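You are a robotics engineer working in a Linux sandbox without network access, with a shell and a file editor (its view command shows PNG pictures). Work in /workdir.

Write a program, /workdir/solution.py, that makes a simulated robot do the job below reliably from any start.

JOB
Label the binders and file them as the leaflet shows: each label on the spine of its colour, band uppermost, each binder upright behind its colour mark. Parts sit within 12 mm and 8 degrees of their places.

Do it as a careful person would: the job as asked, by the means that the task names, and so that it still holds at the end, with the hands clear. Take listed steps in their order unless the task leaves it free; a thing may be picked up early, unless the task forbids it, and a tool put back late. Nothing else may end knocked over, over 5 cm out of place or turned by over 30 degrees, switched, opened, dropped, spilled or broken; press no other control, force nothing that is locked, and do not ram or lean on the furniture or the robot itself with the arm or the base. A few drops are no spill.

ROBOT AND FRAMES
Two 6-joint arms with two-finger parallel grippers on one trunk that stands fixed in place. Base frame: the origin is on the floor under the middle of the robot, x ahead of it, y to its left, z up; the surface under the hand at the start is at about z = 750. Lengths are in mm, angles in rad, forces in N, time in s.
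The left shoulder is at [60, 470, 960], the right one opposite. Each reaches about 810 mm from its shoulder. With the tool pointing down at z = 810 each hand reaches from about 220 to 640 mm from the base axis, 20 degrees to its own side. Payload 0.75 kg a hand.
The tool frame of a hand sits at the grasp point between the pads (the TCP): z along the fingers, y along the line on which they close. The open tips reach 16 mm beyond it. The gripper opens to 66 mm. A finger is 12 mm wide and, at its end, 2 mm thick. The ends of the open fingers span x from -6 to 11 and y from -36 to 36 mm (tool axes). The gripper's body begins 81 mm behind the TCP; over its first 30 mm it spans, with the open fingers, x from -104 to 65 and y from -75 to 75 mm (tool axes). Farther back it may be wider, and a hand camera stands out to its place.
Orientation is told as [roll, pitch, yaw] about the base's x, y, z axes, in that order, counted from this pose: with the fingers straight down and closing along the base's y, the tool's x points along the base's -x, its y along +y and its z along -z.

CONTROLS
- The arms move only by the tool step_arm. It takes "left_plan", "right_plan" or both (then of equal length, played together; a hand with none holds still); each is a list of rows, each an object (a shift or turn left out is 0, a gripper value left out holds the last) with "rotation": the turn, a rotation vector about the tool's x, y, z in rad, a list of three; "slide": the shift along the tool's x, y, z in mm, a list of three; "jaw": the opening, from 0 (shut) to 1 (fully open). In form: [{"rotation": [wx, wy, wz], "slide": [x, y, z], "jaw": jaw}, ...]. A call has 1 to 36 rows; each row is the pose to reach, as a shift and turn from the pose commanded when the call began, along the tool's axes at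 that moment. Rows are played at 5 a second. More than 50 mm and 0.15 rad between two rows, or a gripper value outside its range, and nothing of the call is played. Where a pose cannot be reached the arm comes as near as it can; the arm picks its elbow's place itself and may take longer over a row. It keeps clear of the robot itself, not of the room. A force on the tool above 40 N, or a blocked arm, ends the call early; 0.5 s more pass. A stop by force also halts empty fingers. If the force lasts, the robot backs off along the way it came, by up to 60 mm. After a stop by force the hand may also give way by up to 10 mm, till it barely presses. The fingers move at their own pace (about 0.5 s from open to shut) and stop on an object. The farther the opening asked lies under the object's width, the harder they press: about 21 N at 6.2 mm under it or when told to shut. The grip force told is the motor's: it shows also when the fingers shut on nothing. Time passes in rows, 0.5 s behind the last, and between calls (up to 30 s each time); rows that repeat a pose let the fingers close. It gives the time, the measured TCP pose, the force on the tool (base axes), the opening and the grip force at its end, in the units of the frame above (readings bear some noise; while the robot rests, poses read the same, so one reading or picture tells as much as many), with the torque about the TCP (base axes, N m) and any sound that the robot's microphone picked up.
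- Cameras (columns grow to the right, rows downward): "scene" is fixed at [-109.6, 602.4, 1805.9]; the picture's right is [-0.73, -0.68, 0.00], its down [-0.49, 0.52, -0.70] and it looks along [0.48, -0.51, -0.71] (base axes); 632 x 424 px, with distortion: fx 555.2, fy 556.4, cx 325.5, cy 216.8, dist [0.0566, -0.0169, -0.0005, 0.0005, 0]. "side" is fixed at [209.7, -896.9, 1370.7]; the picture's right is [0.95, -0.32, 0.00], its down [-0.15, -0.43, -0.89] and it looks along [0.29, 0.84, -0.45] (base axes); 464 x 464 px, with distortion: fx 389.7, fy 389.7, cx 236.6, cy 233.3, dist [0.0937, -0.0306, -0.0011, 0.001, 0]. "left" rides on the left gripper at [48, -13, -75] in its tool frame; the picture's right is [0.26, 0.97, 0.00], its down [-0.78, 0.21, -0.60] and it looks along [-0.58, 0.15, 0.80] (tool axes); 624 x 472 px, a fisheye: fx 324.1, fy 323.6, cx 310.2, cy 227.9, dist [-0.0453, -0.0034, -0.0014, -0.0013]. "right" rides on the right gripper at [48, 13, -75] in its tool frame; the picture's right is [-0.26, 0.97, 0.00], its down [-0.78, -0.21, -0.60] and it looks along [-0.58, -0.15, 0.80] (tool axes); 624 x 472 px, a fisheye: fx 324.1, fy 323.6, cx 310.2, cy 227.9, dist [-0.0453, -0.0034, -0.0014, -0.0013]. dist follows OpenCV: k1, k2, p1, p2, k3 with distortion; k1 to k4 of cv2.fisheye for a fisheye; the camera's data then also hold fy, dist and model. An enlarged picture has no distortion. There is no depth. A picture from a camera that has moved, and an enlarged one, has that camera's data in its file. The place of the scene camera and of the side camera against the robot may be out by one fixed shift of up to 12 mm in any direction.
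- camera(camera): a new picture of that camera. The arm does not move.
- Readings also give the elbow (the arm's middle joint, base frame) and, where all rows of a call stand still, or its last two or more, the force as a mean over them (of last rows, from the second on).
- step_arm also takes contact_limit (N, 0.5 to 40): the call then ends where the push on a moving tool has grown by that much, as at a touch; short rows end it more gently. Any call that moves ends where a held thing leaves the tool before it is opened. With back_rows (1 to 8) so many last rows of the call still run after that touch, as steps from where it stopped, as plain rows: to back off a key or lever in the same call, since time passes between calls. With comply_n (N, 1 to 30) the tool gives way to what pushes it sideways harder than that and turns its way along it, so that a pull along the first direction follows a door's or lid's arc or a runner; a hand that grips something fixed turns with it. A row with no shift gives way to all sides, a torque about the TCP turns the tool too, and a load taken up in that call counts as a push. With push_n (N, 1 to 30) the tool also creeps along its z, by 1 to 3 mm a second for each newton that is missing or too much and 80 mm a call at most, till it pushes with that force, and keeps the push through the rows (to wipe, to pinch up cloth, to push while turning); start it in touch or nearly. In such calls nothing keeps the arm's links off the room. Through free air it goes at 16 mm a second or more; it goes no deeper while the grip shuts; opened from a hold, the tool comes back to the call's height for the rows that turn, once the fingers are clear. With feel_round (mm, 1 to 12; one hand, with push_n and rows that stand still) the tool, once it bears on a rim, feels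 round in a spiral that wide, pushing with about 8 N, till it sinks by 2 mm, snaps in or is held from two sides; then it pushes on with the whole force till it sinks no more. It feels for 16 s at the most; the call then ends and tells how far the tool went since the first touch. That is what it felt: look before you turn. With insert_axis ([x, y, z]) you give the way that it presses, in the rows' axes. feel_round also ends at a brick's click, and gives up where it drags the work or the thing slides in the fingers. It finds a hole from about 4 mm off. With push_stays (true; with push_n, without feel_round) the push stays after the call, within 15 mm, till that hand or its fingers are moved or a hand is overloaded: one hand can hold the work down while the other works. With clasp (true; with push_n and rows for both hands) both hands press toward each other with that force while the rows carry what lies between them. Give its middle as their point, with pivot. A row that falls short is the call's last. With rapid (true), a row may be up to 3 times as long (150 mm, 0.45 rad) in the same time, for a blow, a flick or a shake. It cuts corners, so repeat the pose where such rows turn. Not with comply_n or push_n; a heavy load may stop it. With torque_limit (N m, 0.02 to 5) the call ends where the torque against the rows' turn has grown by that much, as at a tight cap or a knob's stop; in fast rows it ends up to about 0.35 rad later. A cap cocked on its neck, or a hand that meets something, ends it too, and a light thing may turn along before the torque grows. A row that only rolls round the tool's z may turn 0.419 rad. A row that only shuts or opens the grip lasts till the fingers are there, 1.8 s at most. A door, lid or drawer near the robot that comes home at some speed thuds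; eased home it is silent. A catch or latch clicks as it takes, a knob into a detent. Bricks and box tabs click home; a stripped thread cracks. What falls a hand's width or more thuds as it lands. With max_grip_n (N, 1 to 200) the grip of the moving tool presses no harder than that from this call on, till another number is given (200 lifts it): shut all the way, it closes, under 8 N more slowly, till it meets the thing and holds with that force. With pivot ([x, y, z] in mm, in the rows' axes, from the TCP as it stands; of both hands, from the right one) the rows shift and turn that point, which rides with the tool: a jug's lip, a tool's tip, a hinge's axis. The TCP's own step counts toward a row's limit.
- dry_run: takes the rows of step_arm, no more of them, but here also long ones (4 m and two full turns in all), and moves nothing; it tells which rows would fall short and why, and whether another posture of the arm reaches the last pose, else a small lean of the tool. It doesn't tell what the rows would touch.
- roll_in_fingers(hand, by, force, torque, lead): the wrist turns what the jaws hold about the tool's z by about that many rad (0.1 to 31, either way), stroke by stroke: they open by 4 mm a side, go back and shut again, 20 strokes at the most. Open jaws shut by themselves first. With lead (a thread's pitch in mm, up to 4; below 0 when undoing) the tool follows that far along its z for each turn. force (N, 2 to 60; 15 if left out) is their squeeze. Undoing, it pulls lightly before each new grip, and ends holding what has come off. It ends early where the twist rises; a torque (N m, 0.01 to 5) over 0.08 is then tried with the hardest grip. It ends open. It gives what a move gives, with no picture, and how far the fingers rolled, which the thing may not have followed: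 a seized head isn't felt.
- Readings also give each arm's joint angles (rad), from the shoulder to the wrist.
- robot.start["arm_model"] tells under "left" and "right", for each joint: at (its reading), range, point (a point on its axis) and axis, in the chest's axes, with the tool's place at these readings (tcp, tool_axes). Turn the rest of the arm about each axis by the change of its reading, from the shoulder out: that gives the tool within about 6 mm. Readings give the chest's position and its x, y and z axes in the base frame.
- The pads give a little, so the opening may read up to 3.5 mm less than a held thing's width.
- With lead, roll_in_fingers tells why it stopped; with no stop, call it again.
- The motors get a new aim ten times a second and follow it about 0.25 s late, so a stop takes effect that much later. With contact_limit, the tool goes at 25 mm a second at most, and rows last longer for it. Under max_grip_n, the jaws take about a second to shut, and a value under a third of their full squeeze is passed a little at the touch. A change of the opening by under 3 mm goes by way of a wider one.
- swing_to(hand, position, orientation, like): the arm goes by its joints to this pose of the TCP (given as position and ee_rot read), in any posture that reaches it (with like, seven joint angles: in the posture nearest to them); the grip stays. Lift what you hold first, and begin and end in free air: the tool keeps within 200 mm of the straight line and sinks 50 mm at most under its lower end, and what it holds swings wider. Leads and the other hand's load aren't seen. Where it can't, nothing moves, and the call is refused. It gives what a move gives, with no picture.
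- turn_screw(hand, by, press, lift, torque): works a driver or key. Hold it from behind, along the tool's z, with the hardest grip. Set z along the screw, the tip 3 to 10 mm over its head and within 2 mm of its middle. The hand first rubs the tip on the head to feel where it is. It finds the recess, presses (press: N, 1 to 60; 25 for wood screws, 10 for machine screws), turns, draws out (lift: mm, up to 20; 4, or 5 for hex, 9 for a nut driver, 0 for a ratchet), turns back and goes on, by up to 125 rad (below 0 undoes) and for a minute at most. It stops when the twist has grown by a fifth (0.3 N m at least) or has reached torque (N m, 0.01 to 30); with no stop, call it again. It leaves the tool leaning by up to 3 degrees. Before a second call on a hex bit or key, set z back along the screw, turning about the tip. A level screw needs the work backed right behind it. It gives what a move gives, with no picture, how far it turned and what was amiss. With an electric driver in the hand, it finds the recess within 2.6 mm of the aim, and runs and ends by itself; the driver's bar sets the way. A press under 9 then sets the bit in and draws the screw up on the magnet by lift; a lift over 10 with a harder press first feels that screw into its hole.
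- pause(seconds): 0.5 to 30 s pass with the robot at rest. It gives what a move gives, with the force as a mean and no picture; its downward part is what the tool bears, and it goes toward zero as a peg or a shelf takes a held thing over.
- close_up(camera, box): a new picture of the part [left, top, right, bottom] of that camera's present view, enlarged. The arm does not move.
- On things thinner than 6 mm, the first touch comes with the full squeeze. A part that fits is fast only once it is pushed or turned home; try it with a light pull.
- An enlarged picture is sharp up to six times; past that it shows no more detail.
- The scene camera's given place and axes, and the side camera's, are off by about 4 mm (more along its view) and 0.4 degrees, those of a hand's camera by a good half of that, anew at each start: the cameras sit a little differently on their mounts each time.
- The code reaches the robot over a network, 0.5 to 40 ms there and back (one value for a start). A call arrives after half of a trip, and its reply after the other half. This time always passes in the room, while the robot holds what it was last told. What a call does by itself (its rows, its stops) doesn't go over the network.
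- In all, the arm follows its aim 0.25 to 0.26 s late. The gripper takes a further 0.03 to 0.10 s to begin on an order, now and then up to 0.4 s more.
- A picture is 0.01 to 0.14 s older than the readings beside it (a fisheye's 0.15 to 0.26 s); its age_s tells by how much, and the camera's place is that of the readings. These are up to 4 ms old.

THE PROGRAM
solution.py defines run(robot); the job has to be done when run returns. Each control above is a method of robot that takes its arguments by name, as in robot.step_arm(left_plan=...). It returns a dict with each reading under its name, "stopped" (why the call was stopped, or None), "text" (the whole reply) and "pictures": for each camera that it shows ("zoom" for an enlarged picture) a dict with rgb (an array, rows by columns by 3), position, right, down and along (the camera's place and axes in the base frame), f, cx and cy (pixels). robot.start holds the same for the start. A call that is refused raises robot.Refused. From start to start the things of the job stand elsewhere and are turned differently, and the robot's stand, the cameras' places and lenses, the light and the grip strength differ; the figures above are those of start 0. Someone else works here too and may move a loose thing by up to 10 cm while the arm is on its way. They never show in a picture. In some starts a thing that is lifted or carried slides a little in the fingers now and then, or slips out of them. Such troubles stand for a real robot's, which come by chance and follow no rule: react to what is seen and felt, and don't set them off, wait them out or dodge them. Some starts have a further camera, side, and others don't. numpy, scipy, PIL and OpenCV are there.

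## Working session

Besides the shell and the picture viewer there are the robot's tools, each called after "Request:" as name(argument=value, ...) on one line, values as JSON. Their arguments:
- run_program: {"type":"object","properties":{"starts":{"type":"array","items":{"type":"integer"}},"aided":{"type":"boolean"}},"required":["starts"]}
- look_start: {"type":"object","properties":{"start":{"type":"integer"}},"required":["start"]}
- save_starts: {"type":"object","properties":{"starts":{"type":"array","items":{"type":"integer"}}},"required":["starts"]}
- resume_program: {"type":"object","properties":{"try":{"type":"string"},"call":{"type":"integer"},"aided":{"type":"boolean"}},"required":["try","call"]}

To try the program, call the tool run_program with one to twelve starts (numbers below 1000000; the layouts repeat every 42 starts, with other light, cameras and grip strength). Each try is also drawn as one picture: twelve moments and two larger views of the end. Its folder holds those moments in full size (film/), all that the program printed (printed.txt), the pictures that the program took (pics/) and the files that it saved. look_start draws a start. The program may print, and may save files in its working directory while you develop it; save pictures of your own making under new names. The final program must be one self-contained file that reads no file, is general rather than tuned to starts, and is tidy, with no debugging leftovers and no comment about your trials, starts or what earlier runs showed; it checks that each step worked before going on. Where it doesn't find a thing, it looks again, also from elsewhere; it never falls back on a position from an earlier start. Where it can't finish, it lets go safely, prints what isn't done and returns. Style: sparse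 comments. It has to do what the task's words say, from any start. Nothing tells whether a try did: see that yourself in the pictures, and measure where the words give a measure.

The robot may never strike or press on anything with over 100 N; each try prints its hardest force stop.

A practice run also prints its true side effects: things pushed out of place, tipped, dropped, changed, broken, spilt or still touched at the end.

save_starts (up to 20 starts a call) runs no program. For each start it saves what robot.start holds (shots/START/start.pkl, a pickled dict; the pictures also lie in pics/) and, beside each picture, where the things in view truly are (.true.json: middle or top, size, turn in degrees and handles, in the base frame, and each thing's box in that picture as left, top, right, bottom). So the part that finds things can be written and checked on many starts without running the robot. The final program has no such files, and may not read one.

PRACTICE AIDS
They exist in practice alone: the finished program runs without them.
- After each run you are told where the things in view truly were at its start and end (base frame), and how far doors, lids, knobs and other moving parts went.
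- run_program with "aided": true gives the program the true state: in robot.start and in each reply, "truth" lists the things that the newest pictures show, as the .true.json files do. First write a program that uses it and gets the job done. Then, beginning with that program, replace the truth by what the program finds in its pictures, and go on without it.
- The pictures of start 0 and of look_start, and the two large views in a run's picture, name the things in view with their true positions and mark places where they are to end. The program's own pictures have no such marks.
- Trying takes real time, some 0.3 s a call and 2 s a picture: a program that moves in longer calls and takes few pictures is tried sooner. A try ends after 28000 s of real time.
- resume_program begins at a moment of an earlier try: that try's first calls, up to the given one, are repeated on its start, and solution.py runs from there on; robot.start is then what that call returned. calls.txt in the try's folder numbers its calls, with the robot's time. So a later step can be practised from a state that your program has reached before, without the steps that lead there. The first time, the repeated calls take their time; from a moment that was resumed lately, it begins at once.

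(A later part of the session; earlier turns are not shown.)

```bash
cd /workdir; cat src/50_plan.py src/60_scene.py
```

```text
# ----------------------------------------------------------------- planning

FINGER_BALLS = np.array([(3.5, 2, 11, 5), (2, 6, -2, 9), (0, 11, -18, 14), (-2, 17, -38, 20), (-2, 18, -62, 25)], float)
HAND_BALLS = np.array([(x, y, -93, 17) for x in (-22, 6) for y in (-60, -30, 0, 30, 60)]
                      + [(43, -12, -83, 25), (43, 12, -83, 25), (-60, 0, -122, 28), (-92, 0, -122, 28),
                         (0, 0, -125, 38), (0, 0, -160, 38), (0, 0, -200, 42)], float)
BINDER_BALLS = np.array([(x, 0, z, 12) for x in np.linspace(-103, 103, 8) for z in np.linspace(-160, -8, 6)])
ROOM = [box(np.eye(4), *span) for span in (
    ((-500, -1500, 0), (1500, 1500, TABLE)),
    ((-300, -650, 0), (182, 650, 835)),
    ((0, 410, 0), (125, 530, 1000)), ((0, -530, 0), (125, -410, 1000)),
    ((650, -320, 0), (1500, 900, 1040)), ((780, -320, 0), (1500, 900, 1200)),
    ((380, 560, 0), (1500, 1200, 830)),
    ((640, -1200, 0), (1500, -320, 900)), ((300, -1200, 0), (1500, -640, 900)), ((720, -1200, 0), (1500, -640, 1200)))]


def balls(arm, q, opening, load=None, fingers=True):
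    """Balls that cover the forearm, the hand and the binder that it holds."""
    elbow, T = chain(arm.side, q)[0], arm.fk(q)
    wrist = T[:, :3, 3] - HAND * T[:, :3, 2]
    local = [HAND_BALLS]
    if fingers:
        local += [(FINGER_BALLS + (0, opening / 2, 0, 0)) * (1, s, 1, 1) for s in (1, -1)]
    if load is not None:
        local.append(np.c_[apply(load, BINDER_BALLS[:, :3]), BINDER_BALLS[:, 3]])
    local = np.vstack(local)
    forearm = elbow[:, None] + (wrist - elbow)[:, None] * np.linspace(0.3, 0.85, 4)[:, None]
    return np.concatenate([apply(T, local[:, :3]), forearm], 1), np.r_[local[:, 3], [40] * 4]


def gaps(centres, radii, boxes):
    out = []
    for T, half in boxes:
        beyond = np.abs((centres - T[:3, 3]) @ T[:3, :3]) - half
        out.append((norm(np.maximum(beyond, 0), axis=-1) + np.minimum(beyond.max(-1), 0) - radii).min(-1))
    return np.stack(out, -1)


def comfort(arm, poses, boxes, opening=30, load=None, fingers=True):
    """Above 0 where the arm can go through the poses, and the higher the more room it has."""
    q = arm.ik(poses)
    room = min(slack(q).min() / 0.35, (q[:, 4].min() - 0.25) / 0.3)
    if room < 0 or (len(q) > 1 and np.abs(np.diff(q, axis=0)).max() > 2.5):
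        return min(room, -0.01)
    return min(room, gaps(*balls(arm, q, opening, load, fingers), boxes).min() / 25, 1.0)


def route(arm, goal, boxes, margin=28):
    """Joint angles that lead clear of the boxes to the goal, with a carried binder hanging from the grip."""
    ends = np.array([arm.q, goal])
    end_poses = arm.fk(ends)

    def measures(q):
        room = gaps(*balls(arm, q, arm.opening, arm.load), boxes)
        if arm.load is None:
            return room
        lever = arm.fk(q)[:, :3, :3] @ apply(arm.load, (0, 0, -84))
        return np.c_[room, margin + 45 - norm(lever[:, :2], axis=1)]

    at_ends = measures(ends)

    def free(q):
        away = norm(arm.fk(q)[:, None, :3, 3] - end_poses[:, :3, 3], axis=2) + 60 * np.abs(q[:, None] - ends).max(2)
        needed = np.minimum(margin, (at_ends - 3 + 0.15 * np.maximum(away[..., None] - 20, 0)).min(1))
        return (measures(q) >= needed).all(1)

    def passable(a, b):
        return free(np.linspace(a, b, int(np.abs(b - a).max() / 0.04) + 2)).all()

    if passable(*ends):
        return [goal]
    random, nodes, blocked = np.random.default_rng(1), ends, {(0, 1)}
    for scatter in (50, 90, 130, 170):
        t = np.clip(random.uniform(-0.2, 1.2, (400, 1)), 0, 1)
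        T = arm.fk(ends[0] + t * (ends[1] - ends[0]))
        spun = rot(2, random.normal(size=200) * scatter / 70) @ end_poses[(t[:200, 0] > 0.5).astype(int), :3, :3]
        T[:200, :3, :3] = spun
        T[:, :3, 3] += (random.normal(size=(400, 3)) * (0.7, 0.7, 0.8) + (-0.2, 0, 0.8)) * scatter
        q = arm.ik(T)
        q = q[slack(q) > 0.08]
        nodes = np.vstack([nodes, random.permutation(q[free(q)])[:70]])
        cost = (np.abs(nodes[:, None] - nodes) * (2.5, 2.2, 1.8, 1, 1.2, 1)).max(2) + 0.12
        for _ in range(250):
            for a, b in blocked:
                cost[a, b] = cost[b, a] = 0
            before = dijkstra(cost, indices=0, return_predecessors=True)[1]
            if before[1] < 0:
                break
            way = [1]
            while way[0]:
                way.insert(0, before[way[0]])
            bad = {(a, b) for a, b in zip(way, way[1:]) if not passable(nodes[a], nodes[b])}
            if not bad:
                return list(nodes[way[1:]])
            blocked |= bad
    raise Trouble(f'the {arm.side} arm finds no free way')


def viewpoint(arm, points, boxes, distance, avoid, seed, slant):
    """A tool pose from which the open hand's camera sees the points, away from the given places."""
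    random, middle, n = np.random.default_rng(seed), points.mean(0), 1500
    toward = np.c_[random.normal(size=(n, 2)) * (0.4 - 0.3 * norm(slant)), -np.ones(n)] + random.choice([-1, 1], (n, 1)) * slant
    toward /= norm(toward, axis=1)[:, None]
    across = np.cross(toward, rot(2, random.uniform(-np.pi, np.pi, n))[:, 0])
    across /= norm(across, axis=1)[:, None]
    T = np.tile(np.eye(4), (n, 1, 1))
    T[:, :3, :3] = np.stack([np.cross(across, toward), across, toward], -1) @ rot(1, random.uniform(0.15, 0.45, n))
    T[:, :3, 3] = middle - toward * distance * random.uniform(0.9, 1.15, (n, 1)) - T[:, :3, :3] @ arm.mount[:3, 3]
    q = arm.ik(T)
    usable = (slack(q) > 0.15) & (q[:, 4] > 0.4) & (gaps(*balls(arm, q, 66), boxes).min(1) > 30)
    T, q = T[usable], q[usable]
    if not len(T):
        raise Trouble(f'the {arm.side} hand finds no place to look from')
    view = View(arm.robot.start['pictures'][arm.side])
    view.cover_fingers(arm.mount, 66)
    shown = sample(view.clear, view.project(apply(inv(T @ arm.mount), points))).mean(1)
    score = shown - 0.08 * np.abs(q - arm.q).max(1)
    for k, tool in enumerate(T):
        score[k] -= hidden(apply(tool, arm.mount[:3, 3]), points[::4], boxes[len(ROOM):]).mean()
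    for place in avoid:
        score += np.minimum(norm(T[:, :2, 3] - place[:2, 3], axis=1), 0.7 * distance) / distance
    return T[np.argmax(score)]


TIP = shift(-3.7, 0, -15.3)


def lifted(T, height):
    return shift(z=height) @ T


def backed(T, distance):
    return T @ shift(z=-distance)


def spine_grip(lean):
    return grasp((0, 0, -23), lean) @ TIP


def label_grip(lean):
    return grasp((-19, 0, -4.5), lean) @ TIP


def tipped(binder, angle):
    """A binder on the table, turned from spine up toward upright about its lower hole-end corner."""
    return binder @ shift(-111, 0, -168) @ pose(rot(1, -angle)) @ shift(111, 0, 168)


ENTRIES = ([(-98, 95), (-80, 50)], [(-84, 145), (-60, 90), (-40, 52)], [(-14, 212), (-14, 130), (-14, 55)])


def entry_poses(holder, k, entry):
    return [holder @ shift(0, y, z) @ slot_place(k) for y, z in entry + [(3, 50), (3, 25), (0, 2)]]


def top_grips(alongs, leans, depth):
    """Grips on a binder's top edge that keep the hand's body off it."""
    grips = [TOP_EDGE @ grasp((along, 0, -depth), lean, flip) @ TIP
             for along in alongs for lean in np.radians(leans) for flip in (False, True)]
    return [G for G in grips if gaps(apply(G, HAND_BALLS[:, :3]), HAND_BALLS[:, 3], [binder_box(np.eye(4))]) > 6]


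def best_of(options):
    """Of (room, cost, ...) tuples, the cheapest one among those with room enough."""
    return max(options, key=lambda option: min(option[0], 0.7) - option[1])


def binder_room(T, boxes):
    return gaps(apply(T, BINDER_BALLS[:, :3]), BINDER_BALLS[:, 3], boxes[1:]).min() / 25


TIPPING_GRIPS = top_grips([-45], [20, 35, 50], 28)
FILING_GRIPS = top_grips([0, -22, 22, -45, 45], range(-60, 61, 15), 24)
WALL_GRIPS = {side: [flat(111 * side, 12, 50, np.pi / 2) @ grasp((0, 0, 0), lean, flip) @ TIP
                     for lean in (0.6, 0.8, 1.0) for flip in (False, True)] for side in (1, -1)}
TIPPING = np.radians([0, 12, 24, 36, 48])


# -------------------------------------------------------------------- scene

SURVEYS = {
    'binders': [(370, 280, 1190, 0, 0.1), (370, 180, 1180, 0, 0.1), (370, 400, 1180, 0, 0.1), (300, 300, 1130, 0, 0.35)],
    'block': [(340, -120, 1100, 0.4, 0.12), (330, -50, 1080, 0.6, 0.15), (380, -180, 1120, 0.2, 0.2)],
    'holder': [(370, -400, 1220, 0, 0.2), (380, -330, 1210, 0, 0.25), (400, -490, 1210, 0, 0.25), (300, -400, 1150, 0, 0.3)]}
REST = {'left': grasp((330, 430, 1170), 0.2), 'right': grasp((330, -470, 1180), 0.2)}


def grid(xs, ys, z, yaws):
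    return np.stack(np.meshgrid(xs, ys, z, yaws), -1).reshape(-1, 4)


def around(T, far, grain, turn, turn_step):
    steps, turns = np.arange(-far, far + 1, grain), np.arange(-turn, turn + 1e-6, turn_step)
    return grid(T[0, 3] + steps, T[1, 3] + steps, T[2, 3], yaw_of(T) + turns)


def level(T, z):
    return flat(T[0, 3], T[1, 3], z, yaw_of(T))


class Scene:
    """Where things are, as the hand cameras last showed them."""

    def __init__(self, robot):
        self.robot = robot
        self.arms = {side: Arm(robot, side) for side in SHOULDER}
        self.left, self.right = self.arms['left'], self.arms['right']
        self.block = self.holder = self.sorter = None
        self.binders, self.labels, self.seen_by, self.filed = {}, {}, {}, set()
        self.marks = {colour: k for k, colour in enumerate(LEAFLET_MARKS)}

    def obstacles(self, without=()):
        boxes = list(ROOM)
        if self.sorter is not None and 'sorter' not in without:
            boxes.append(box(self.sorter, (-90, -142, 0), (90, 142, 50)))
        if self.block is not None and 'block' not in without:
            boxes += [box(self.block, (-33, -115, -60), (33, 115, 0)), box(self.block, (-59, -100, -2), (0, 100, 0))]
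        if self.holder is not None and 'holder' not in without:
            boxes += holder_boxes(self.holder)
        boxes += [binder_box(T) for colour, T in self.binders.items() if colour not in without and colour not in self.filed]
        return boxes + [binder_box(self.slot(colour), 3) for colour in self.filed if colour not in without]

    def slot(self, colour):
        return self.holder @ slot_place(self.marks[colour])

    def go(self, arm, goal, jaw=None, without=()):
        other = self.right if arm is self.left else self.left
        boxes = self.obstacles(without)
        centres, radii = balls(other, other.q[None], other.opening)
        boxes += [box(shift(*c), -np.full(3, r), np.full(3, r)) for c, r in zip(centres[0, 9:], radii[9:])]
        q = arm.ik(goal)
        if slack(q) < -0.08:
            raise Trouble(f'the {arm.side} arm does not reach there')
        pace = (40, 0.13) if arm.load is None else (30, 0.1)
        if not arm.follow(route(arm, q, boxes), *pace, jaw=jaw):
            raise Trouble(f'the {arm.side} arm was stopped: {arm.reply["stopped"]}')

    def rest(self, arm):
        if apart(arm.pose, REST[arm.side])[0] > 60:
            self.go(arm, REST[arm.side])

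    def survey_views(self, arm, thing):
        for x, y, z, yaw, lean in SURVEYS[thing]:
            self.go(arm, flat(x, y, z, yaw) @ grasp((0, 0, 0), lean), jaw=66)
            yield arm.view()

    def calibrate(self, arm):
        """Finds how the camera sits on the hand from the outline of the open fingers."""
        side, best = arm.side, None
        for x, y, yaw in ((300, 330, 0.9), (290, 230, 1.2), (300, 420, 0.0)):
            sign = 1 if side == 'left' else -1
            self.go(arm, flat(x, sign * y, 1080, -sign * yaw) @ grasp((0, 0, 0), -0.3), jaw=66)
            fit = arm.view(fingers=True).fit(finger_edges(arm.opening), lambda x: inv(MOUNT[side] @ nudged(x)),
                                             np.diag(np.square([2, 2, 3, 0.004, 0.004, 0.004])), (22, 12, 6, 3))
            DBG('mount', side, fit.x[:3], round(fit.share, 2))
            if best is None or fit.share > best.share:
                best = fit
            if best.share > 0.62:
                break
        arm.mount = MOUNT[side] @ nudged(best.x)

    def blockers(self, without=()):
        boxes = [binder_box(T, -1) for colour, T in self.binders.items() if colour not in without and colour not in self.filed]
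        return boxes + [binder_box(self.slot(colour), 5) for colour in self.filed if colour not in without]

    def guesses(self, arm, view, name, was, patches, places, grain=8, keep=4):
        """Where a level thing may be, and by how much that may be out: as it was, near there, and by a search."""
        if was is not None:
            if self.seen_by.get(name) is arm:
                yield [was], 4
            yield [was @ shift(x, y) for x in (0, -11, 11) for y in (0, -9, 9)], 10
        if places is None:
            places = around(was, 128, grain, 0.6, grain / 110)
        yield [flat(*place[:2], places[0, 2], place[3]) for place in view.search(arm.camera, patches, places, grain, keep)], 21

    def see_binder(self, arm, view, colour, places=None):
        """Looks for a binder that stands spine up."""
        was = self.binders.get(colour)
        height = SORTER_TOP if was is None else was[2, 3]

        def model(T, eye):
            return binder_edges(colour, eye, 100 if height == SORTER_TOP else 168), self.blockers((colour,))

        for guesses, doubt in self.guesses(arm, view, colour, was, spine_patches(colour), places):
            fit = arm.locate(view, guesses, model, (doubt, doubt, 0.7, 0.03, 0.004, doubt / 250))
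            if fit is None:
                continue
            ring = norm(fit.edges[:, :2] - (-71, 0), axis=1) < 8
            across = fit.agree[np.abs(fit.edges[:, 3]) < 0.5].sum()
            DBG('binder', colour, doubt, fit.count, round(fit.share, 2), fit.agree[ring].sum(), across, round(fit.strain), view=view, fit=fit, arm=arm, name=colour + ' binder')
            if fit.count >= 35 and fit.share > 0.6 and across >= 8 and (was is not None or fit.agree[ring].sum() >= 14):
                self.binders[colour], self.seen_by[colour] = level(arm.believe(fit), height), arm
                return True
        return False

    def see_upright(self, view, colour, anywhere=False):
        """Looks for a binder that stands upright on the table."""
        arm = self.right

        def model(T, eye):
            return upright_edges(colour, eye), self.blockers((colour,))

        for guesses, doubt in self.guesses(arm, view, colour, self.binders[colour] @ TOP_EDGE, upright_patches(colour), None):
            fit = arm.locate(view, guesses, model, (doubt, doubt, 0.7, 0.004, 0.004, doubt / 250))
            if fit is not None:
                DBG('upright', colour, doubt, fit.count, round(fit.share, 2), round(fit.strain), fit.place[:2, 3], view=view, fit=fit, arm=arm)
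            if fit is not None and fit.count >= 45 and fit.share > 0.6:
                self.binders[colour], self.seen_by[colour] = level(arm.believe(fit), UPRIGHT_TOP) @ UPRIGHT, arm
                return True
            if not anywhere:
                break
        return False

    def look_at_upright(self, colour):
        top = self.binders[colour] @ TOP_EDGE
        points = apply(top, patch([-95, -30, 30, 95], [-14, 14], [5, -110, -215], '', 0)[0])
        return self.look_at(self.right, points, 300, lambda view: self.see_upright(view, colour, True), slant=0.7 * top[:3, 1])

    def see_label(self, arm, view, colour):
        """Where the label lies on its binder's spine, seen from the place that it is meant for."""
        if not self.see_binder(arm, view, colour):
            return None
        place = self.binders[colour] @ shift(LABEL_ON_SPINE)
        fit = arm.locate(view, [place @ shift(x) for x in (0, -12, 12)], lambda T, eye: (field_edges(colour, 2), ()),
                         (10, 6, 0.2, 0.002, 0.002, 0.15))
        DBG('label', colour, fit.count, round(fit.share, 2), (inv(place) @ fit.place)[:2, 3], np.degrees(yaw_of(inv(place) @ fit.place)).round(1), view=view, fit=fit, arm=arm)
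        return inv(place) @ fit.place if fit.count >= 35 and fit.share > 0.6 else None

    def find_binders(self, colours):
        places = grid(np.arange(330, 660, 8), np.arange(20, 620, 8), SORTER_TOP, np.arange(-0.8, 0.81, 0.08))
        missing = list(colours)
        for colour in colours:
            self.binders.pop(colour, None)
        for view in self.survey_views(self.left, 'binders'):
            missing = [c for c in missing if not self.see_binder(self.left, view, c, places)]
            if not missing:
                break
        return missing

    def read_labels(self, arm, view, block):
        """Which colour lies in which of the block's rows."""
        colours = list(LEAFLET_MARKS)
        bands = np.array([apply(block @ label_place(k), patch([20, 24, 28], [-4, 0, 4], 0, '', 0)[0]) for k in range(6)])
        pixels = view.project(apply(inv(arm.camera), bands))
        seen = np.median(sample(view.lab, pixels), axis=1)
        misfit = np.abs(wrap(np.arctan2(seen[:, 2], seen[:, 1])[:, None] - np.radians([TINTS[c][2] for c in colours])))
        shown = sample(view.clear, pixels).all(1)
        rows, picks = linear_sum_assignment(misfit ** 2 * shown[:, None])
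        if shown.sum() >= 5 and misfit[rows, picks][shown].max() < 0.45:
            return {colours[j]: k for k, j in zip(rows, picks)}
        return None

    def see_block(self, arm, view, places=None, earlier=None):
        for wide in (False, True):
            if wide:
                places = around(self.block, 120, 8, 0.6, 0.075) if places is None else places
                found = view.search(arm.camera, block_patches(self.labels), places, 8)
                guesses = [flat(*place[:2], BLOCK_TOP, place[3]) for place in found]
            else:
                guesses = [] if self.block is None else [self.block]
            labels = self.labels
            if self.block is None and wide:
                labels = self.read_labels(arm, view, flat(*found[0]))
                if labels is None:
                    return False
            fit = arm.locate(view, guesses, lambda T, eye: (block_edges(labels), self.blockers()),
                             (20, 20, 0.3, 0.002, 0.002, 0.08), None if wide else earlier)
            if fit is None:
                continue
            DBG('block', wide, fit.count, round(fit.share, 2), round(fit.strain), view=view, fit=fit, arm=arm, name='label block')
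            if fit.count >= 50 and fit.share > 0.6:
                self.block, self.labels = level(arm.believe(fit), BLOCK_TOP), labels
                return True
        return False

    def find_block(self):
        places = grid(np.arange(300, 690, 8), np.arange(-300, 200, 8), BLOCK_TOP, np.arange(-1.0, 1.01, 0.08))
        if not any(self.see_block(self.right, view, places) for view in self.survey_views(self.right, 'block')):
            raise Trouble('the label block is not to be seen')

    def look_at(self, arm, points, distance, see, avoid=(), slant=(0, 0, 0)):
        """Tries one viewpoint after another until see(view) succeeds."""
        tried = list(avoid)
        for attempt in range(3):
            tried.append(viewpoint(arm, points, self.obstacles(), distance * (1 + 0.2 * attempt), tried, attempt, slant))
            self.go(arm, tried[-1], jaw=66)
            if see(arm.view()):
                return True
        return False

    def look_at_block(self, arm, avoid=(), earlier=None):
        points = apply(self.block, patch([-50, -15, 25], np.linspace(-105, 105, 7), 1, '', 0)[0])
        if not self.look_at(arm, points, 300, lambda view: self.see_block(arm, view, earlier=earlier), avoid):
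            self.find_block()

    def align(self, arm):
        """Sees the block from two places, which tells how the hand is turned against the readings."""
        for _ in range(3):
            self.look_at_block(arm, [arm.pose], arm.last_fit)
            DBG('error', arm.side, arm.error * np.r_[[1000] * 6, 1, 1, 1], np.sqrt(np.diag(arm.doubt))[5] * 1000)
            if arm.doubt[5, 5] < 0.02 ** 2:
                break

    def see_holder(self, view, places=None):
        arm, edges = self.right, holder_edges()

        def model(T, eye):
            return edges, holder_cores(T) + [binder_box(T @ slot_place(self.marks[c]), 6) for c in self.filed]

        for guesses, doubt in self.guesses(arm, view, 'holder', self.holder, holder_patches(), places, 12, 12):
            fit = arm.locate(view, guesses, model, (doubt, doubt, 0.3, 0.002, 0.002, doubt / 250))
            if fit is None:
                continue
            DBG('holder', doubt, fit.count, round(fit.share, 2), round(fit.strain), view=view, fit=fit, arm=arm, name='binder holder')
            if fit.count >= 50 and fit.share > 0.6:
                self.holder, self.seen_by['holder'] = level(arm.believe(fit), TABLE), arm
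                return True
        return False

    def look_at_holder(self, avoid=()):
        points = apply(self.holder, [(x, y, z) for x in (-110, -40, 40, 110) for y, z in DIVIDER[[0, 3, 5, 7, 9]]])
        return self.look_at(self.right, points, 290, self.see_holder, avoid)

    def find_holder(self):
        places = grid(np.arange(350, 760, 12), np.arange(-640, -190, 12), TABLE, np.arange(-np.pi, np.pi, 0.13))
        if not any(self.see_holder(view, places) for view in self.survey_views(self.right, 'holder')):
            raise Trouble('the holder is not to be seen')
```

```bash
cd /workdir; cat src/70_job.py src/90_dbg.py exp1.py
```

```text
# ---------------------------------------------------------------------- job

class Job(Scene):

    def __init__(self, robot):
        super().__init__(robot)
        self.home, self.near_side = None, 1

    def survey(self):
        for arm in self.arms.values():
            arm.anchor()
            self.calibrate(arm)
        self.find_block()
        self.align(self.right)
        self.find_holder()
        self.look_at_holder([self.right.pose])
        self.near_side = 1 if apply(inv(self.holder), SHOULDER['right'])[0] > 0 else -1
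        self.look_at_block(self.left)
        self.align(self.left)
        missing = self.find_binders(LEAFLET_MARKS)
        if missing:
            raise Trouble(f'not to be seen: the {", ".join(missing)} binder')
        places = np.array(list(self.binders.values()))
        self.sorter = flat(*places[:, :2, 3].mean(0), TABLE, np.median([yaw_of(T) for T in places]))

    def home_in(self, arm, goal, see, jaw=None, abreast=True, within=1.0):
        """Looks and corrects until the hand stands where goal() wants it; abreast puts the camera in the grip's plane."""
        aside = shift(y=-arm.mount[1, 3] * abreast)
        for _ in range(4):
            self.go(arm, goal() @ aside, jaw)
            if not see(arm.view(top=not abreast)):
                return False
            far, angle = apart(arm.pose, goal() @ aside)
            DBG('  home', round(far, 1), round(np.degrees(angle), 1))
            if far < 12 and angle < 0.06:
                return arm.settle(goal(), within)
        return False

    # Choices of hand, grip and place: each gives (room, cost, ...).

    def spine_choice(self, colour, station):
        boxes, binder = self.obstacles((colour,)), self.binders[colour]
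        ways = ([binder, lifted(binder, 70), lifted(binder, 190)], [station, lifted(station, 70)])
        return best_of((min(comfort(self.left, way @ spine_grip(lean), boxes, 36, fingers=False) for way in ways),
                        0.2 * abs(lean - 0.3), spine_grip(lean)) for lean in (0.15, 0.3, 0.45, 0.6))

    def label_choice(self, colour, station):
        boxes = self.obstacles((colour,))
        options = []
        for arm in self.arms.values():
            for lean in np.radians([8, 15, 22, 30, 37]):
                source = self.block @ label_place(self.labels[colour]) @ label_grip(lean)
                target = station @ shift(LABEL_ON_SPINE) @ label_grip(lean)
                room = min(comfort(arm, [source, lifted(source, 45)], boxes + [binder_box(station)], fingers=False),
                           comfort(arm, [target, lifted(target, 50)], boxes))
                options.append((room, 0.3 * abs(lean - 0.3) + 0.02 * (arm is self.left), arm, label_grip(lean)))
        return best_of(options)

    def tipping_choice(self, colour, station):
        boxes = self.obstacles((colour,))
        return best_of((comfort(self.right, [backed(station @ G, 60)] + [tipped(station, a) @ G for a in TIPPING], boxes, 40),
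                        0.2 * abs(G[2, 2] + 0.57) + 0.05 * (G[2, 0] < 0), G) for G in TIPPING_GRIPS)

    def station_choice(self, colour):
        boxes, options = self.obstacles((colour,)), []
        for x, y, z, yaw in grid([250, 280, 320], np.arange(-140, 21, 40), STAND_TOP, np.radians([-95, -78, -60])):
            station = flat(x, y, z, yaw)
            room = min(binder_room(T, boxes) for T in (station, tipped(station, TIPPING[-1])))
            for choice in (self.tipping_choice, self.spine_choice, self.label_choice):
                if room > 0:
                    room = min(room, choice(colour, station)[0])
            options.append((room, np.hypot(x - 255, y + 60) / 1000, station))
        return best_of(options)

    def filing_choice(self, colour, holder):
        boxes, options = self.obstacles((colour, 'holder', *self.filed)), []
        filled = [box(holder, (-112, -90, 0), (112, 90, 213))]
        for cost, entry in enumerate(ENTRIES):
            way = np.array(entry_poses(holder, self.marks[colour], entry))
            ahead = apply(way[:2], BINDER_BALLS[:, :3]).reshape(-1, 3)
            ahead = ahead[apply(inv(holder), ahead)[:, 1] < -100]
            clear = gaps(ahead, 12, boxes[1:]).min() / 25 if len(ahead) else 1
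            for G in FILING_GRIPS:
                room = min(clear, comfort(self.right, np.concatenate([way @ G, [backed(way[-1] @ G, 45)]]), boxes + filled, fingers=False))
                options.append((room, 0.04 * cost + abs(G[2, 3] + 84) / 500 + 0.15 * abs(G[2, 2]), G, entry))
        return best_of(options)

    def drag_choice(self, target):
        """How to hold the holder's near wall, to draw it over the table to the target."""
        boxes = self.obstacles(('holder', *self.filed))
        own = holder_boxes(np.eye(4)) + [binder_box(slot_place(self.marks[colour])) for colour in self.filed]
        feet = np.array([(x, y, 30) for x in (-112, 0, 112) for y in (-92, 0, 92)])
        way = np.array([self.holder] + line_of_poses(self.holder, target, 40, 0.2))
        free = gaps(apply(way, feet), 0, boxes[1:])
        clear = 1 if (free >= np.minimum(free[0], 15) - 2).all() or self.home is not None else -1
        return best_of((min(clear, (gaps(apply(G, HAND_BALLS[:, :3]), HAND_BALLS[:, 3], own).min() + 8) / 25,
                            comfort(self.right, np.concatenate([backed(way[:1] @ G, 55), way @ G, backed(way[-1:] @ G, 55)]), boxes, 24)),
                        0.1 * abs(G[2, 2] + 0.7), G) for G in WALL_GRIPS[self.near_side])

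    def pull_choice(self, colours):
        """Where to draw the holder so that the right hand reaches the slots of these colours."""
        axis, straight = self.holder[:3, 0] * self.near_side, (SHOULDER['right'] - self.holder[:3, 3]) * (1, 1, 0)
        options = []
        for far in range(30, 200, 15):
            for way in (axis, axis + straight / norm(straight), straight):
                target = shift(*way * far / norm(way)) @ self.holder
                room = self.drag_choice(target)[0]
                for colour in colours:
                    if room > 0:
                        room = min(room, self.filing_choice(colour, target)[0])
                options.append((room, far / 400, target))
            if best_of(options)[0] >= 0.6:
                break
        return best_of(options)

    def upright_choice(self, colour, first, second):
        """Where to set the binder down upright from one grip, to take it up with another."""
        boxes, options = self.obstacles((colour,)), []
        for place in grid([260, 310, 370], np.arange(-320, -39, 56), UPRIGHT_TOP, np.radians(np.arange(-180, 180, 20))):
            T = flat(*place) @ UPRIGHT
            room = binder_room(T, boxes)
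            for G in (first, second):
                if room > 0:
                    room = min(room, comfort(self.right, [lifted(T @ G, 40), T @ G, backed(T @ G, 60)], boxes, 40))
            options.append((room, abs(wrap(place[3] + np.pi / 2)) / 20 + abs(place[1] + 150) / 3000, T))
        return best_of(options)

    # Steps.

    def drag_holder(self, target):
        arm = self.right
        room, _, G = self.drag_choice(target)
        DBG('drag', room, self.holder[:2, 3], target[:2, 3], np.degrees(yaw_of(inv(self.holder) @ target)).round())
        if room <= 0:
            raise Trouble('the holder cannot be moved')
        if not self.home_in(arm, lambda: backed(self.holder @ G, 55), self.see_holder, 24, False, 2):
            raise Trouble('the holder is not where it was')
        arm.slide(self.holder @ G, step=15)
        show(arm, 'at wall', self.holder @ G)
        arm.jaw(0, max_grip_n=200)
        show(arm, 'shut'); tell('binder holder')
        arm.slide(target @ G, step=8)
        show(arm, 'dragged', target @ G)
        self.holder = level(arm.pose @ inv(G), TABLE)
        arm.jaw(24, 2)
        arm.slide(backed(arm.pose, 55), step=15)
        self.seen_by.pop('holder')
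        self.look_at_holder(); tell('binder holder')

    def place_holder(self, colours):
        """Draws the holder nearer for the slots that are out of reach, and puts it back once those are filled."""
        for _ in range(3):
            if self.home is not None:
                far, turned = apart(self.holder, self.home)
                target = shift(*(self.holder - self.home)[:3, 3] * min(1, 20 / far)) @ self.home
                if far < 35 and turned < 0.3:
                    self.home = None
                elif len(self.filed) >= 4 or self.filing_choice(colours[0], target)[0] > 0.5:
                    self.drag_holder(target)
                    continue
            if self.filing_choice(colours[0], self.holder)[0] > 0.3:
                return
            target = self.pull_choice(colours[:3])[2]
            home = self.holder if self.home is None else self.home
            self.drag_holder(target)
            self.home = home

    def take_binder(self, colour, station):
        arm, G = self.left, self.spine_choice(colour, station)[2]

        def grip(height):
            return lifted(self.binders[colour] @ G, height)

        def see(view):
            return self.see_binder(arm, view, colour)

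        if not self.home_in(arm, lambda: grip(45), see, 36):
            raise Trouble(f'the {colour} binder is not where it was')
        arm.slide(grip(0), step=10)
        show(arm, 'at binder', grip(0))
        arm.jaw(0, max_grip_n=200)
        show(arm, 'shut', grip(0))
        arm.load = inv(arm.pose) @ self.binders.pop(colour)
        arm.slide(lifted(arm.pose, 60), shift(-40, 0, 190) @ arm.pose, step=20)
        show(arm, 'lifted')

    def set_down(self, arm, colour, place):
        self.go(arm, lifted(place, 35) @ inv(arm.load))
        arm.settle(lifted(place, 12) @ inv(arm.load), 1.5)
        show(arm, 'over station')
        arm.slide(lifted(place, -2) @ inv(arm.load), step=5)
        show(arm, 'down', place @ inv(arm.load))
        arm.jaw(24, 2)
        arm.jaw(44, 2)
        self.binders[colour], self.seen_by[colour], arm.load = place, arm, None
        arm.slide(backed(arm.pose, 60), step=20)

    def take_label(self, colour):
        arm, G = self.label_choice(colour, self.binders[colour])[2:]

        def grip(height):
            return lifted(self.block @ label_place(self.labels[colour]) @ G, height)

        def see(view):
            return self.see_block(arm, view)

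        self.rest(self.left if arm is self.right else self.right)
        if not self.home_in(arm, lambda: grip(30), see, 30, False, 2):
            raise Trouble('the label block is not where it was')
        arm.settle(grip(0), 0.8, step=10)
        show(arm, 'at label', grip(0))
        arm.jaw(0, max_grip_n=8)
        show(arm, 'shut', grip(0))
        arm.label, arm.colour = inv(arm.pose) @ self.block @ label_place(self.labels.pop(colour)), colour
        arm.slide(lifted(arm.pose, 45), step=8)
        show(arm, 'lifted')
        return arm

    def lay_label(self, colour, arm):
        def goal(height):
            return lifted(self.binders[colour] @ shift(LABEL_ON_SPINE) @ inv(arm.label), height)

        def see(view):
            return self.see_binder(arm, view, colour)

        if not self.home_in(arm, lambda: goal(35), see, within=2):
            raise Trouble(f'the {colour} binder is not where it was')
        height = 7 + (arm.pose @ arm.label)[2, 3] - (arm.pose @ inv(TIP))[2, 3]
        arm.settle(goal(height), 1.5, 2, step=8)
        show(arm, 'over spine', goal(height)); tell(colour + ' spine label', colour + ' binder')
        arm.jaw(30, 2)
        arm.label = None
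        arm.slide(lifted(arm.pose, 40), step=15, jaw=50)
        self.see_label(arm, arm.view(), colour); tell(colour + ' spine label', colour + ' binder')

    def press_label(self, colour):
        arm = self.right
        self.rest(self.left)
        place = self.binders[colour] @ shift(LABEL_ON_SPINE)
        boxes = self.obstacles((colour,))
        G = best_of((comfort(arm, [place @ G, lifted(place @ G, 60)], boxes), 0.1 * apart(arm.pose, place @ G)[1], G)
                    for G in (grasp((0, 0, 0), 0, flip) @ TIP for flip in (False, True)))[2]
        self.go(arm, lifted(place @ G, 60), jaw=50)
        off = self.see_label(arm, arm.view(), colour)
        place = self.binders[colour] @ shift(LABEL_ON_SPINE) @ off
        arm.jaw(0, max_grip_n=200)
        for x in (0, -22, 22):
            spot = place @ shift(x) @ G
            arm.settle(lifted(spot, 8), 2)
            arm.slide(lifted(spot, -9), step=4)
            arm.send([arm.aim] * 3)
            show(arm, 'pressed', spot)
            arm.slide(lifted(spot, 8), step=10)
        arm.slide(lifted(place @ G, 60), step=20)
        arm.jaw(50)
        self.see_label(arm, arm.view(), colour); tell(colour + ' spine label', colour + ' binder')

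    def stand_upright(self, colour):
        arm, binder = self.right, self.binders[colour]
        G = self.tipping_choice(colour, binder)[2]
        room, _, place = self.upright_choice(colour, G, self.filing_choice(colour, self.holder)[2])
        DBG('upright', room, (place @ TOP_EDGE)[:3, 3], np.degrees(yaw_of(place @ TOP_EDGE)).round())
        if not self.home_in(arm, lambda: backed(self.binders[colour] @ G, 60), lambda view: self.see_binder(arm, view, colour), 40, within=2):
            raise Trouble(f'the {colour} binder is not where it was')
        binder = self.binders.pop(colour)
        arm.slide(binder @ G, step=15)
        show(arm, 'at top', binder @ G)
        arm.jaw(0, max_grip_n=200)
        arm.load = inv(arm.pose) @ binder
        arm.slide(*[tipped(binder, a) @ inv(arm.load) for a in TIPPING[1:]], step=20)
        show(arm, 'tipped')
        arm.slide(lifted(arm.pose, 35), step=15)
        self.set_down(arm, colour, place)
        self.look_at_upright(colour); tell(colour + ' spine label', colour + ' binder')

    def file(self, colour):
        arm = self.right
        room, _, G, entry = self.filing_choice(colour, self.holder)
        DBG('filing', room, G[2, 3] + 84, np.degrees(np.arcsin(-G[2, 2])).round(), entry)
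        if not self.home_in(arm, lambda: backed(self.binders[colour] @ G, 60), lambda view: self.see_upright(view, colour), 40, within=2):
            raise Trouble(f'the {colour} binder is not where it was')
        tell(colour + ' binder')
        binder = self.binders.pop(colour)
        arm.slide(binder @ G, step=15)
        show(arm, 'at top', binder @ G)
        arm.jaw(0, max_grip_n=200)
        arm.load, arm.colour = inv(G), colour
        arm.slide(lifted(arm.pose, 40), step=15)

        def way():
            return [T @ inv(arm.load) for T in entry_poses(self.holder, self.marks[colour], entry)]

        if not self.home_in(arm, lambda: way()[0], self.see_holder, abreast=False):
            raise Trouble('the holder is not where it was')
        tell(colour + ' binder', 'binder holder')
        arm.slide(*way()[1:-3], step=12)
        arm.settle(way()[-3], 2, 2, step=12)
        show(arm, 'entering', way()[-3])
        arm.slide(*way()[-2:], step=10)
        show(arm, 'down', way()[-1])
        self.see_holder(arm.view(top=True)); tell(colour + ' binder', 'binder holder')
        D = inv(self.slot(colour)) @ arm.pose @ arm.load; DBG('in slot', D[:3, 3], np.degrees(rotvec(D)))
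        arm.jaw(27, 2)
        arm.load = None
        self.filed.add(colour)
        arm.slide(backed(arm.pose, 45), step=15)
        self.see_holder(arm.view()); tell(colour + ' binder', 'binder holder', colour + ' spine label')


import pickle, time
np.set_printoptions(precision=1, suppress=True, linewidth=170)
def truth(r): return {t['name']:t for t in r.get('truth',[])}
def show(A,tag='',goal=None):
    r,h=A.reply,A.side
    extra=[l for l in r['text'].split('\n') if not l.startswith(('t:','left_','right_','chest','left joints','right joints','stopped'))]
    e='' if goal is None else f"e {A.pose[:3,3]-goal[:3,3]} {np.degrees(apart(A.pose,goal)[1]):.1f}"
    DBG(tag,h[0],r['t'],A.pose[:3,3],e,'F',A.force,'o',A.opening,r[h+'_finger_force'],(r['stopped'] or '')[:90],extra or '')
OUT=open('dbg.txt','w') if __name__!='__main__' and 'workdir' not in __import__('os').getcwd()[-8:] else None; LOG=[]; TRUE={}; VERBOSE=True
def DBG(*a,view=None,fit=None,arm=None,name=None):
    extra=''
    if view is not None:
        LOG.append(dict(tag=a,pic={k:v for k,v in view.lens.items() if k!='rgb'},n=getattr(view,'n',None),side=arm.side,q=arm.q,error=arm.error.copy(),doubt=arm.doubt.copy(),opening=arm.opening,mount=arm.mount,load=arm.load,place=fit.place,x=fit.x,edges=fit.edges.astype('f4'),shown=fit.shown,agree=fit.agree,true=dict(TRUE),name=name))
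        t=TRUE.get(name)
        if t: extra=f"| err {fit.place[:2,3]-t['centre'][:2]} {np.degrees(wrap(yaw_of(fit.place)-np.radians(t['yaw']+(0 if 'holder' in name else 90)))):.1f}"
        extra+=f" #{view.n}"
    print(*a,extra,file=OUT,flush=True)
class Spy:
    def __init__(s,robot): s.r=robot; s.start=robot.start; s.Refused=robot.Refused; s.n=0; TRUE.update(truth(robot.start))
    def __getattr__(s,k):
        def call(**kw):
            s.n+=1; r=getattr(s.r,k)(**kw)
            if k=='camera':
                TRUE.update(truth(r))
                for p in r['pictures'].values(): p['n']=s.n
            return r
        return call
View.n=property(lambda v:v.lens.get('n'))
def tell(*names):
    DBG('   true',*[(n,TRUE[n]['centre'],TRUE[n]['yaw'],TRUE[n]['tilt']) for n in names if n in TRUE])
def dump(): pickle.dump(LOG,open('log.pkl','wb'))
def run(robot):
    S=Job(Spy(robot))
    try:
        S.survey()
        todo=sorted(LEAFLET_MARKS,key=lambda c:S.marks[c]*S.near_side)
        for k,c in enumerate(todo):
            DBG('=====',c)
            S.place_holder(todo[k:])
            room,_,st=S.station_choice(c); DBG('station',room,st[:2,3],np.degrees(yaw_of(st)).round())
            S.rest(S.right)
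            S.take_binder(c,st); S.set_down(S.left,c,st); S.see_binder(S.left,S.left.view(),c)
            A=S.take_label(c); S.lay_label(c,A); S.press_label(c)
            S.stand_upright(c); S.file(c)
        S.rest(S.right)
    except Exception as e:
        import traceback; DBG(traceback.format_exc()); print('FAILED',c if 'c' in dir() else '',e,[f.name for f in traceback.extract_tb(e.__traceback__)][1:])
        robot.pause(seconds=2)
    finally: dump()
```

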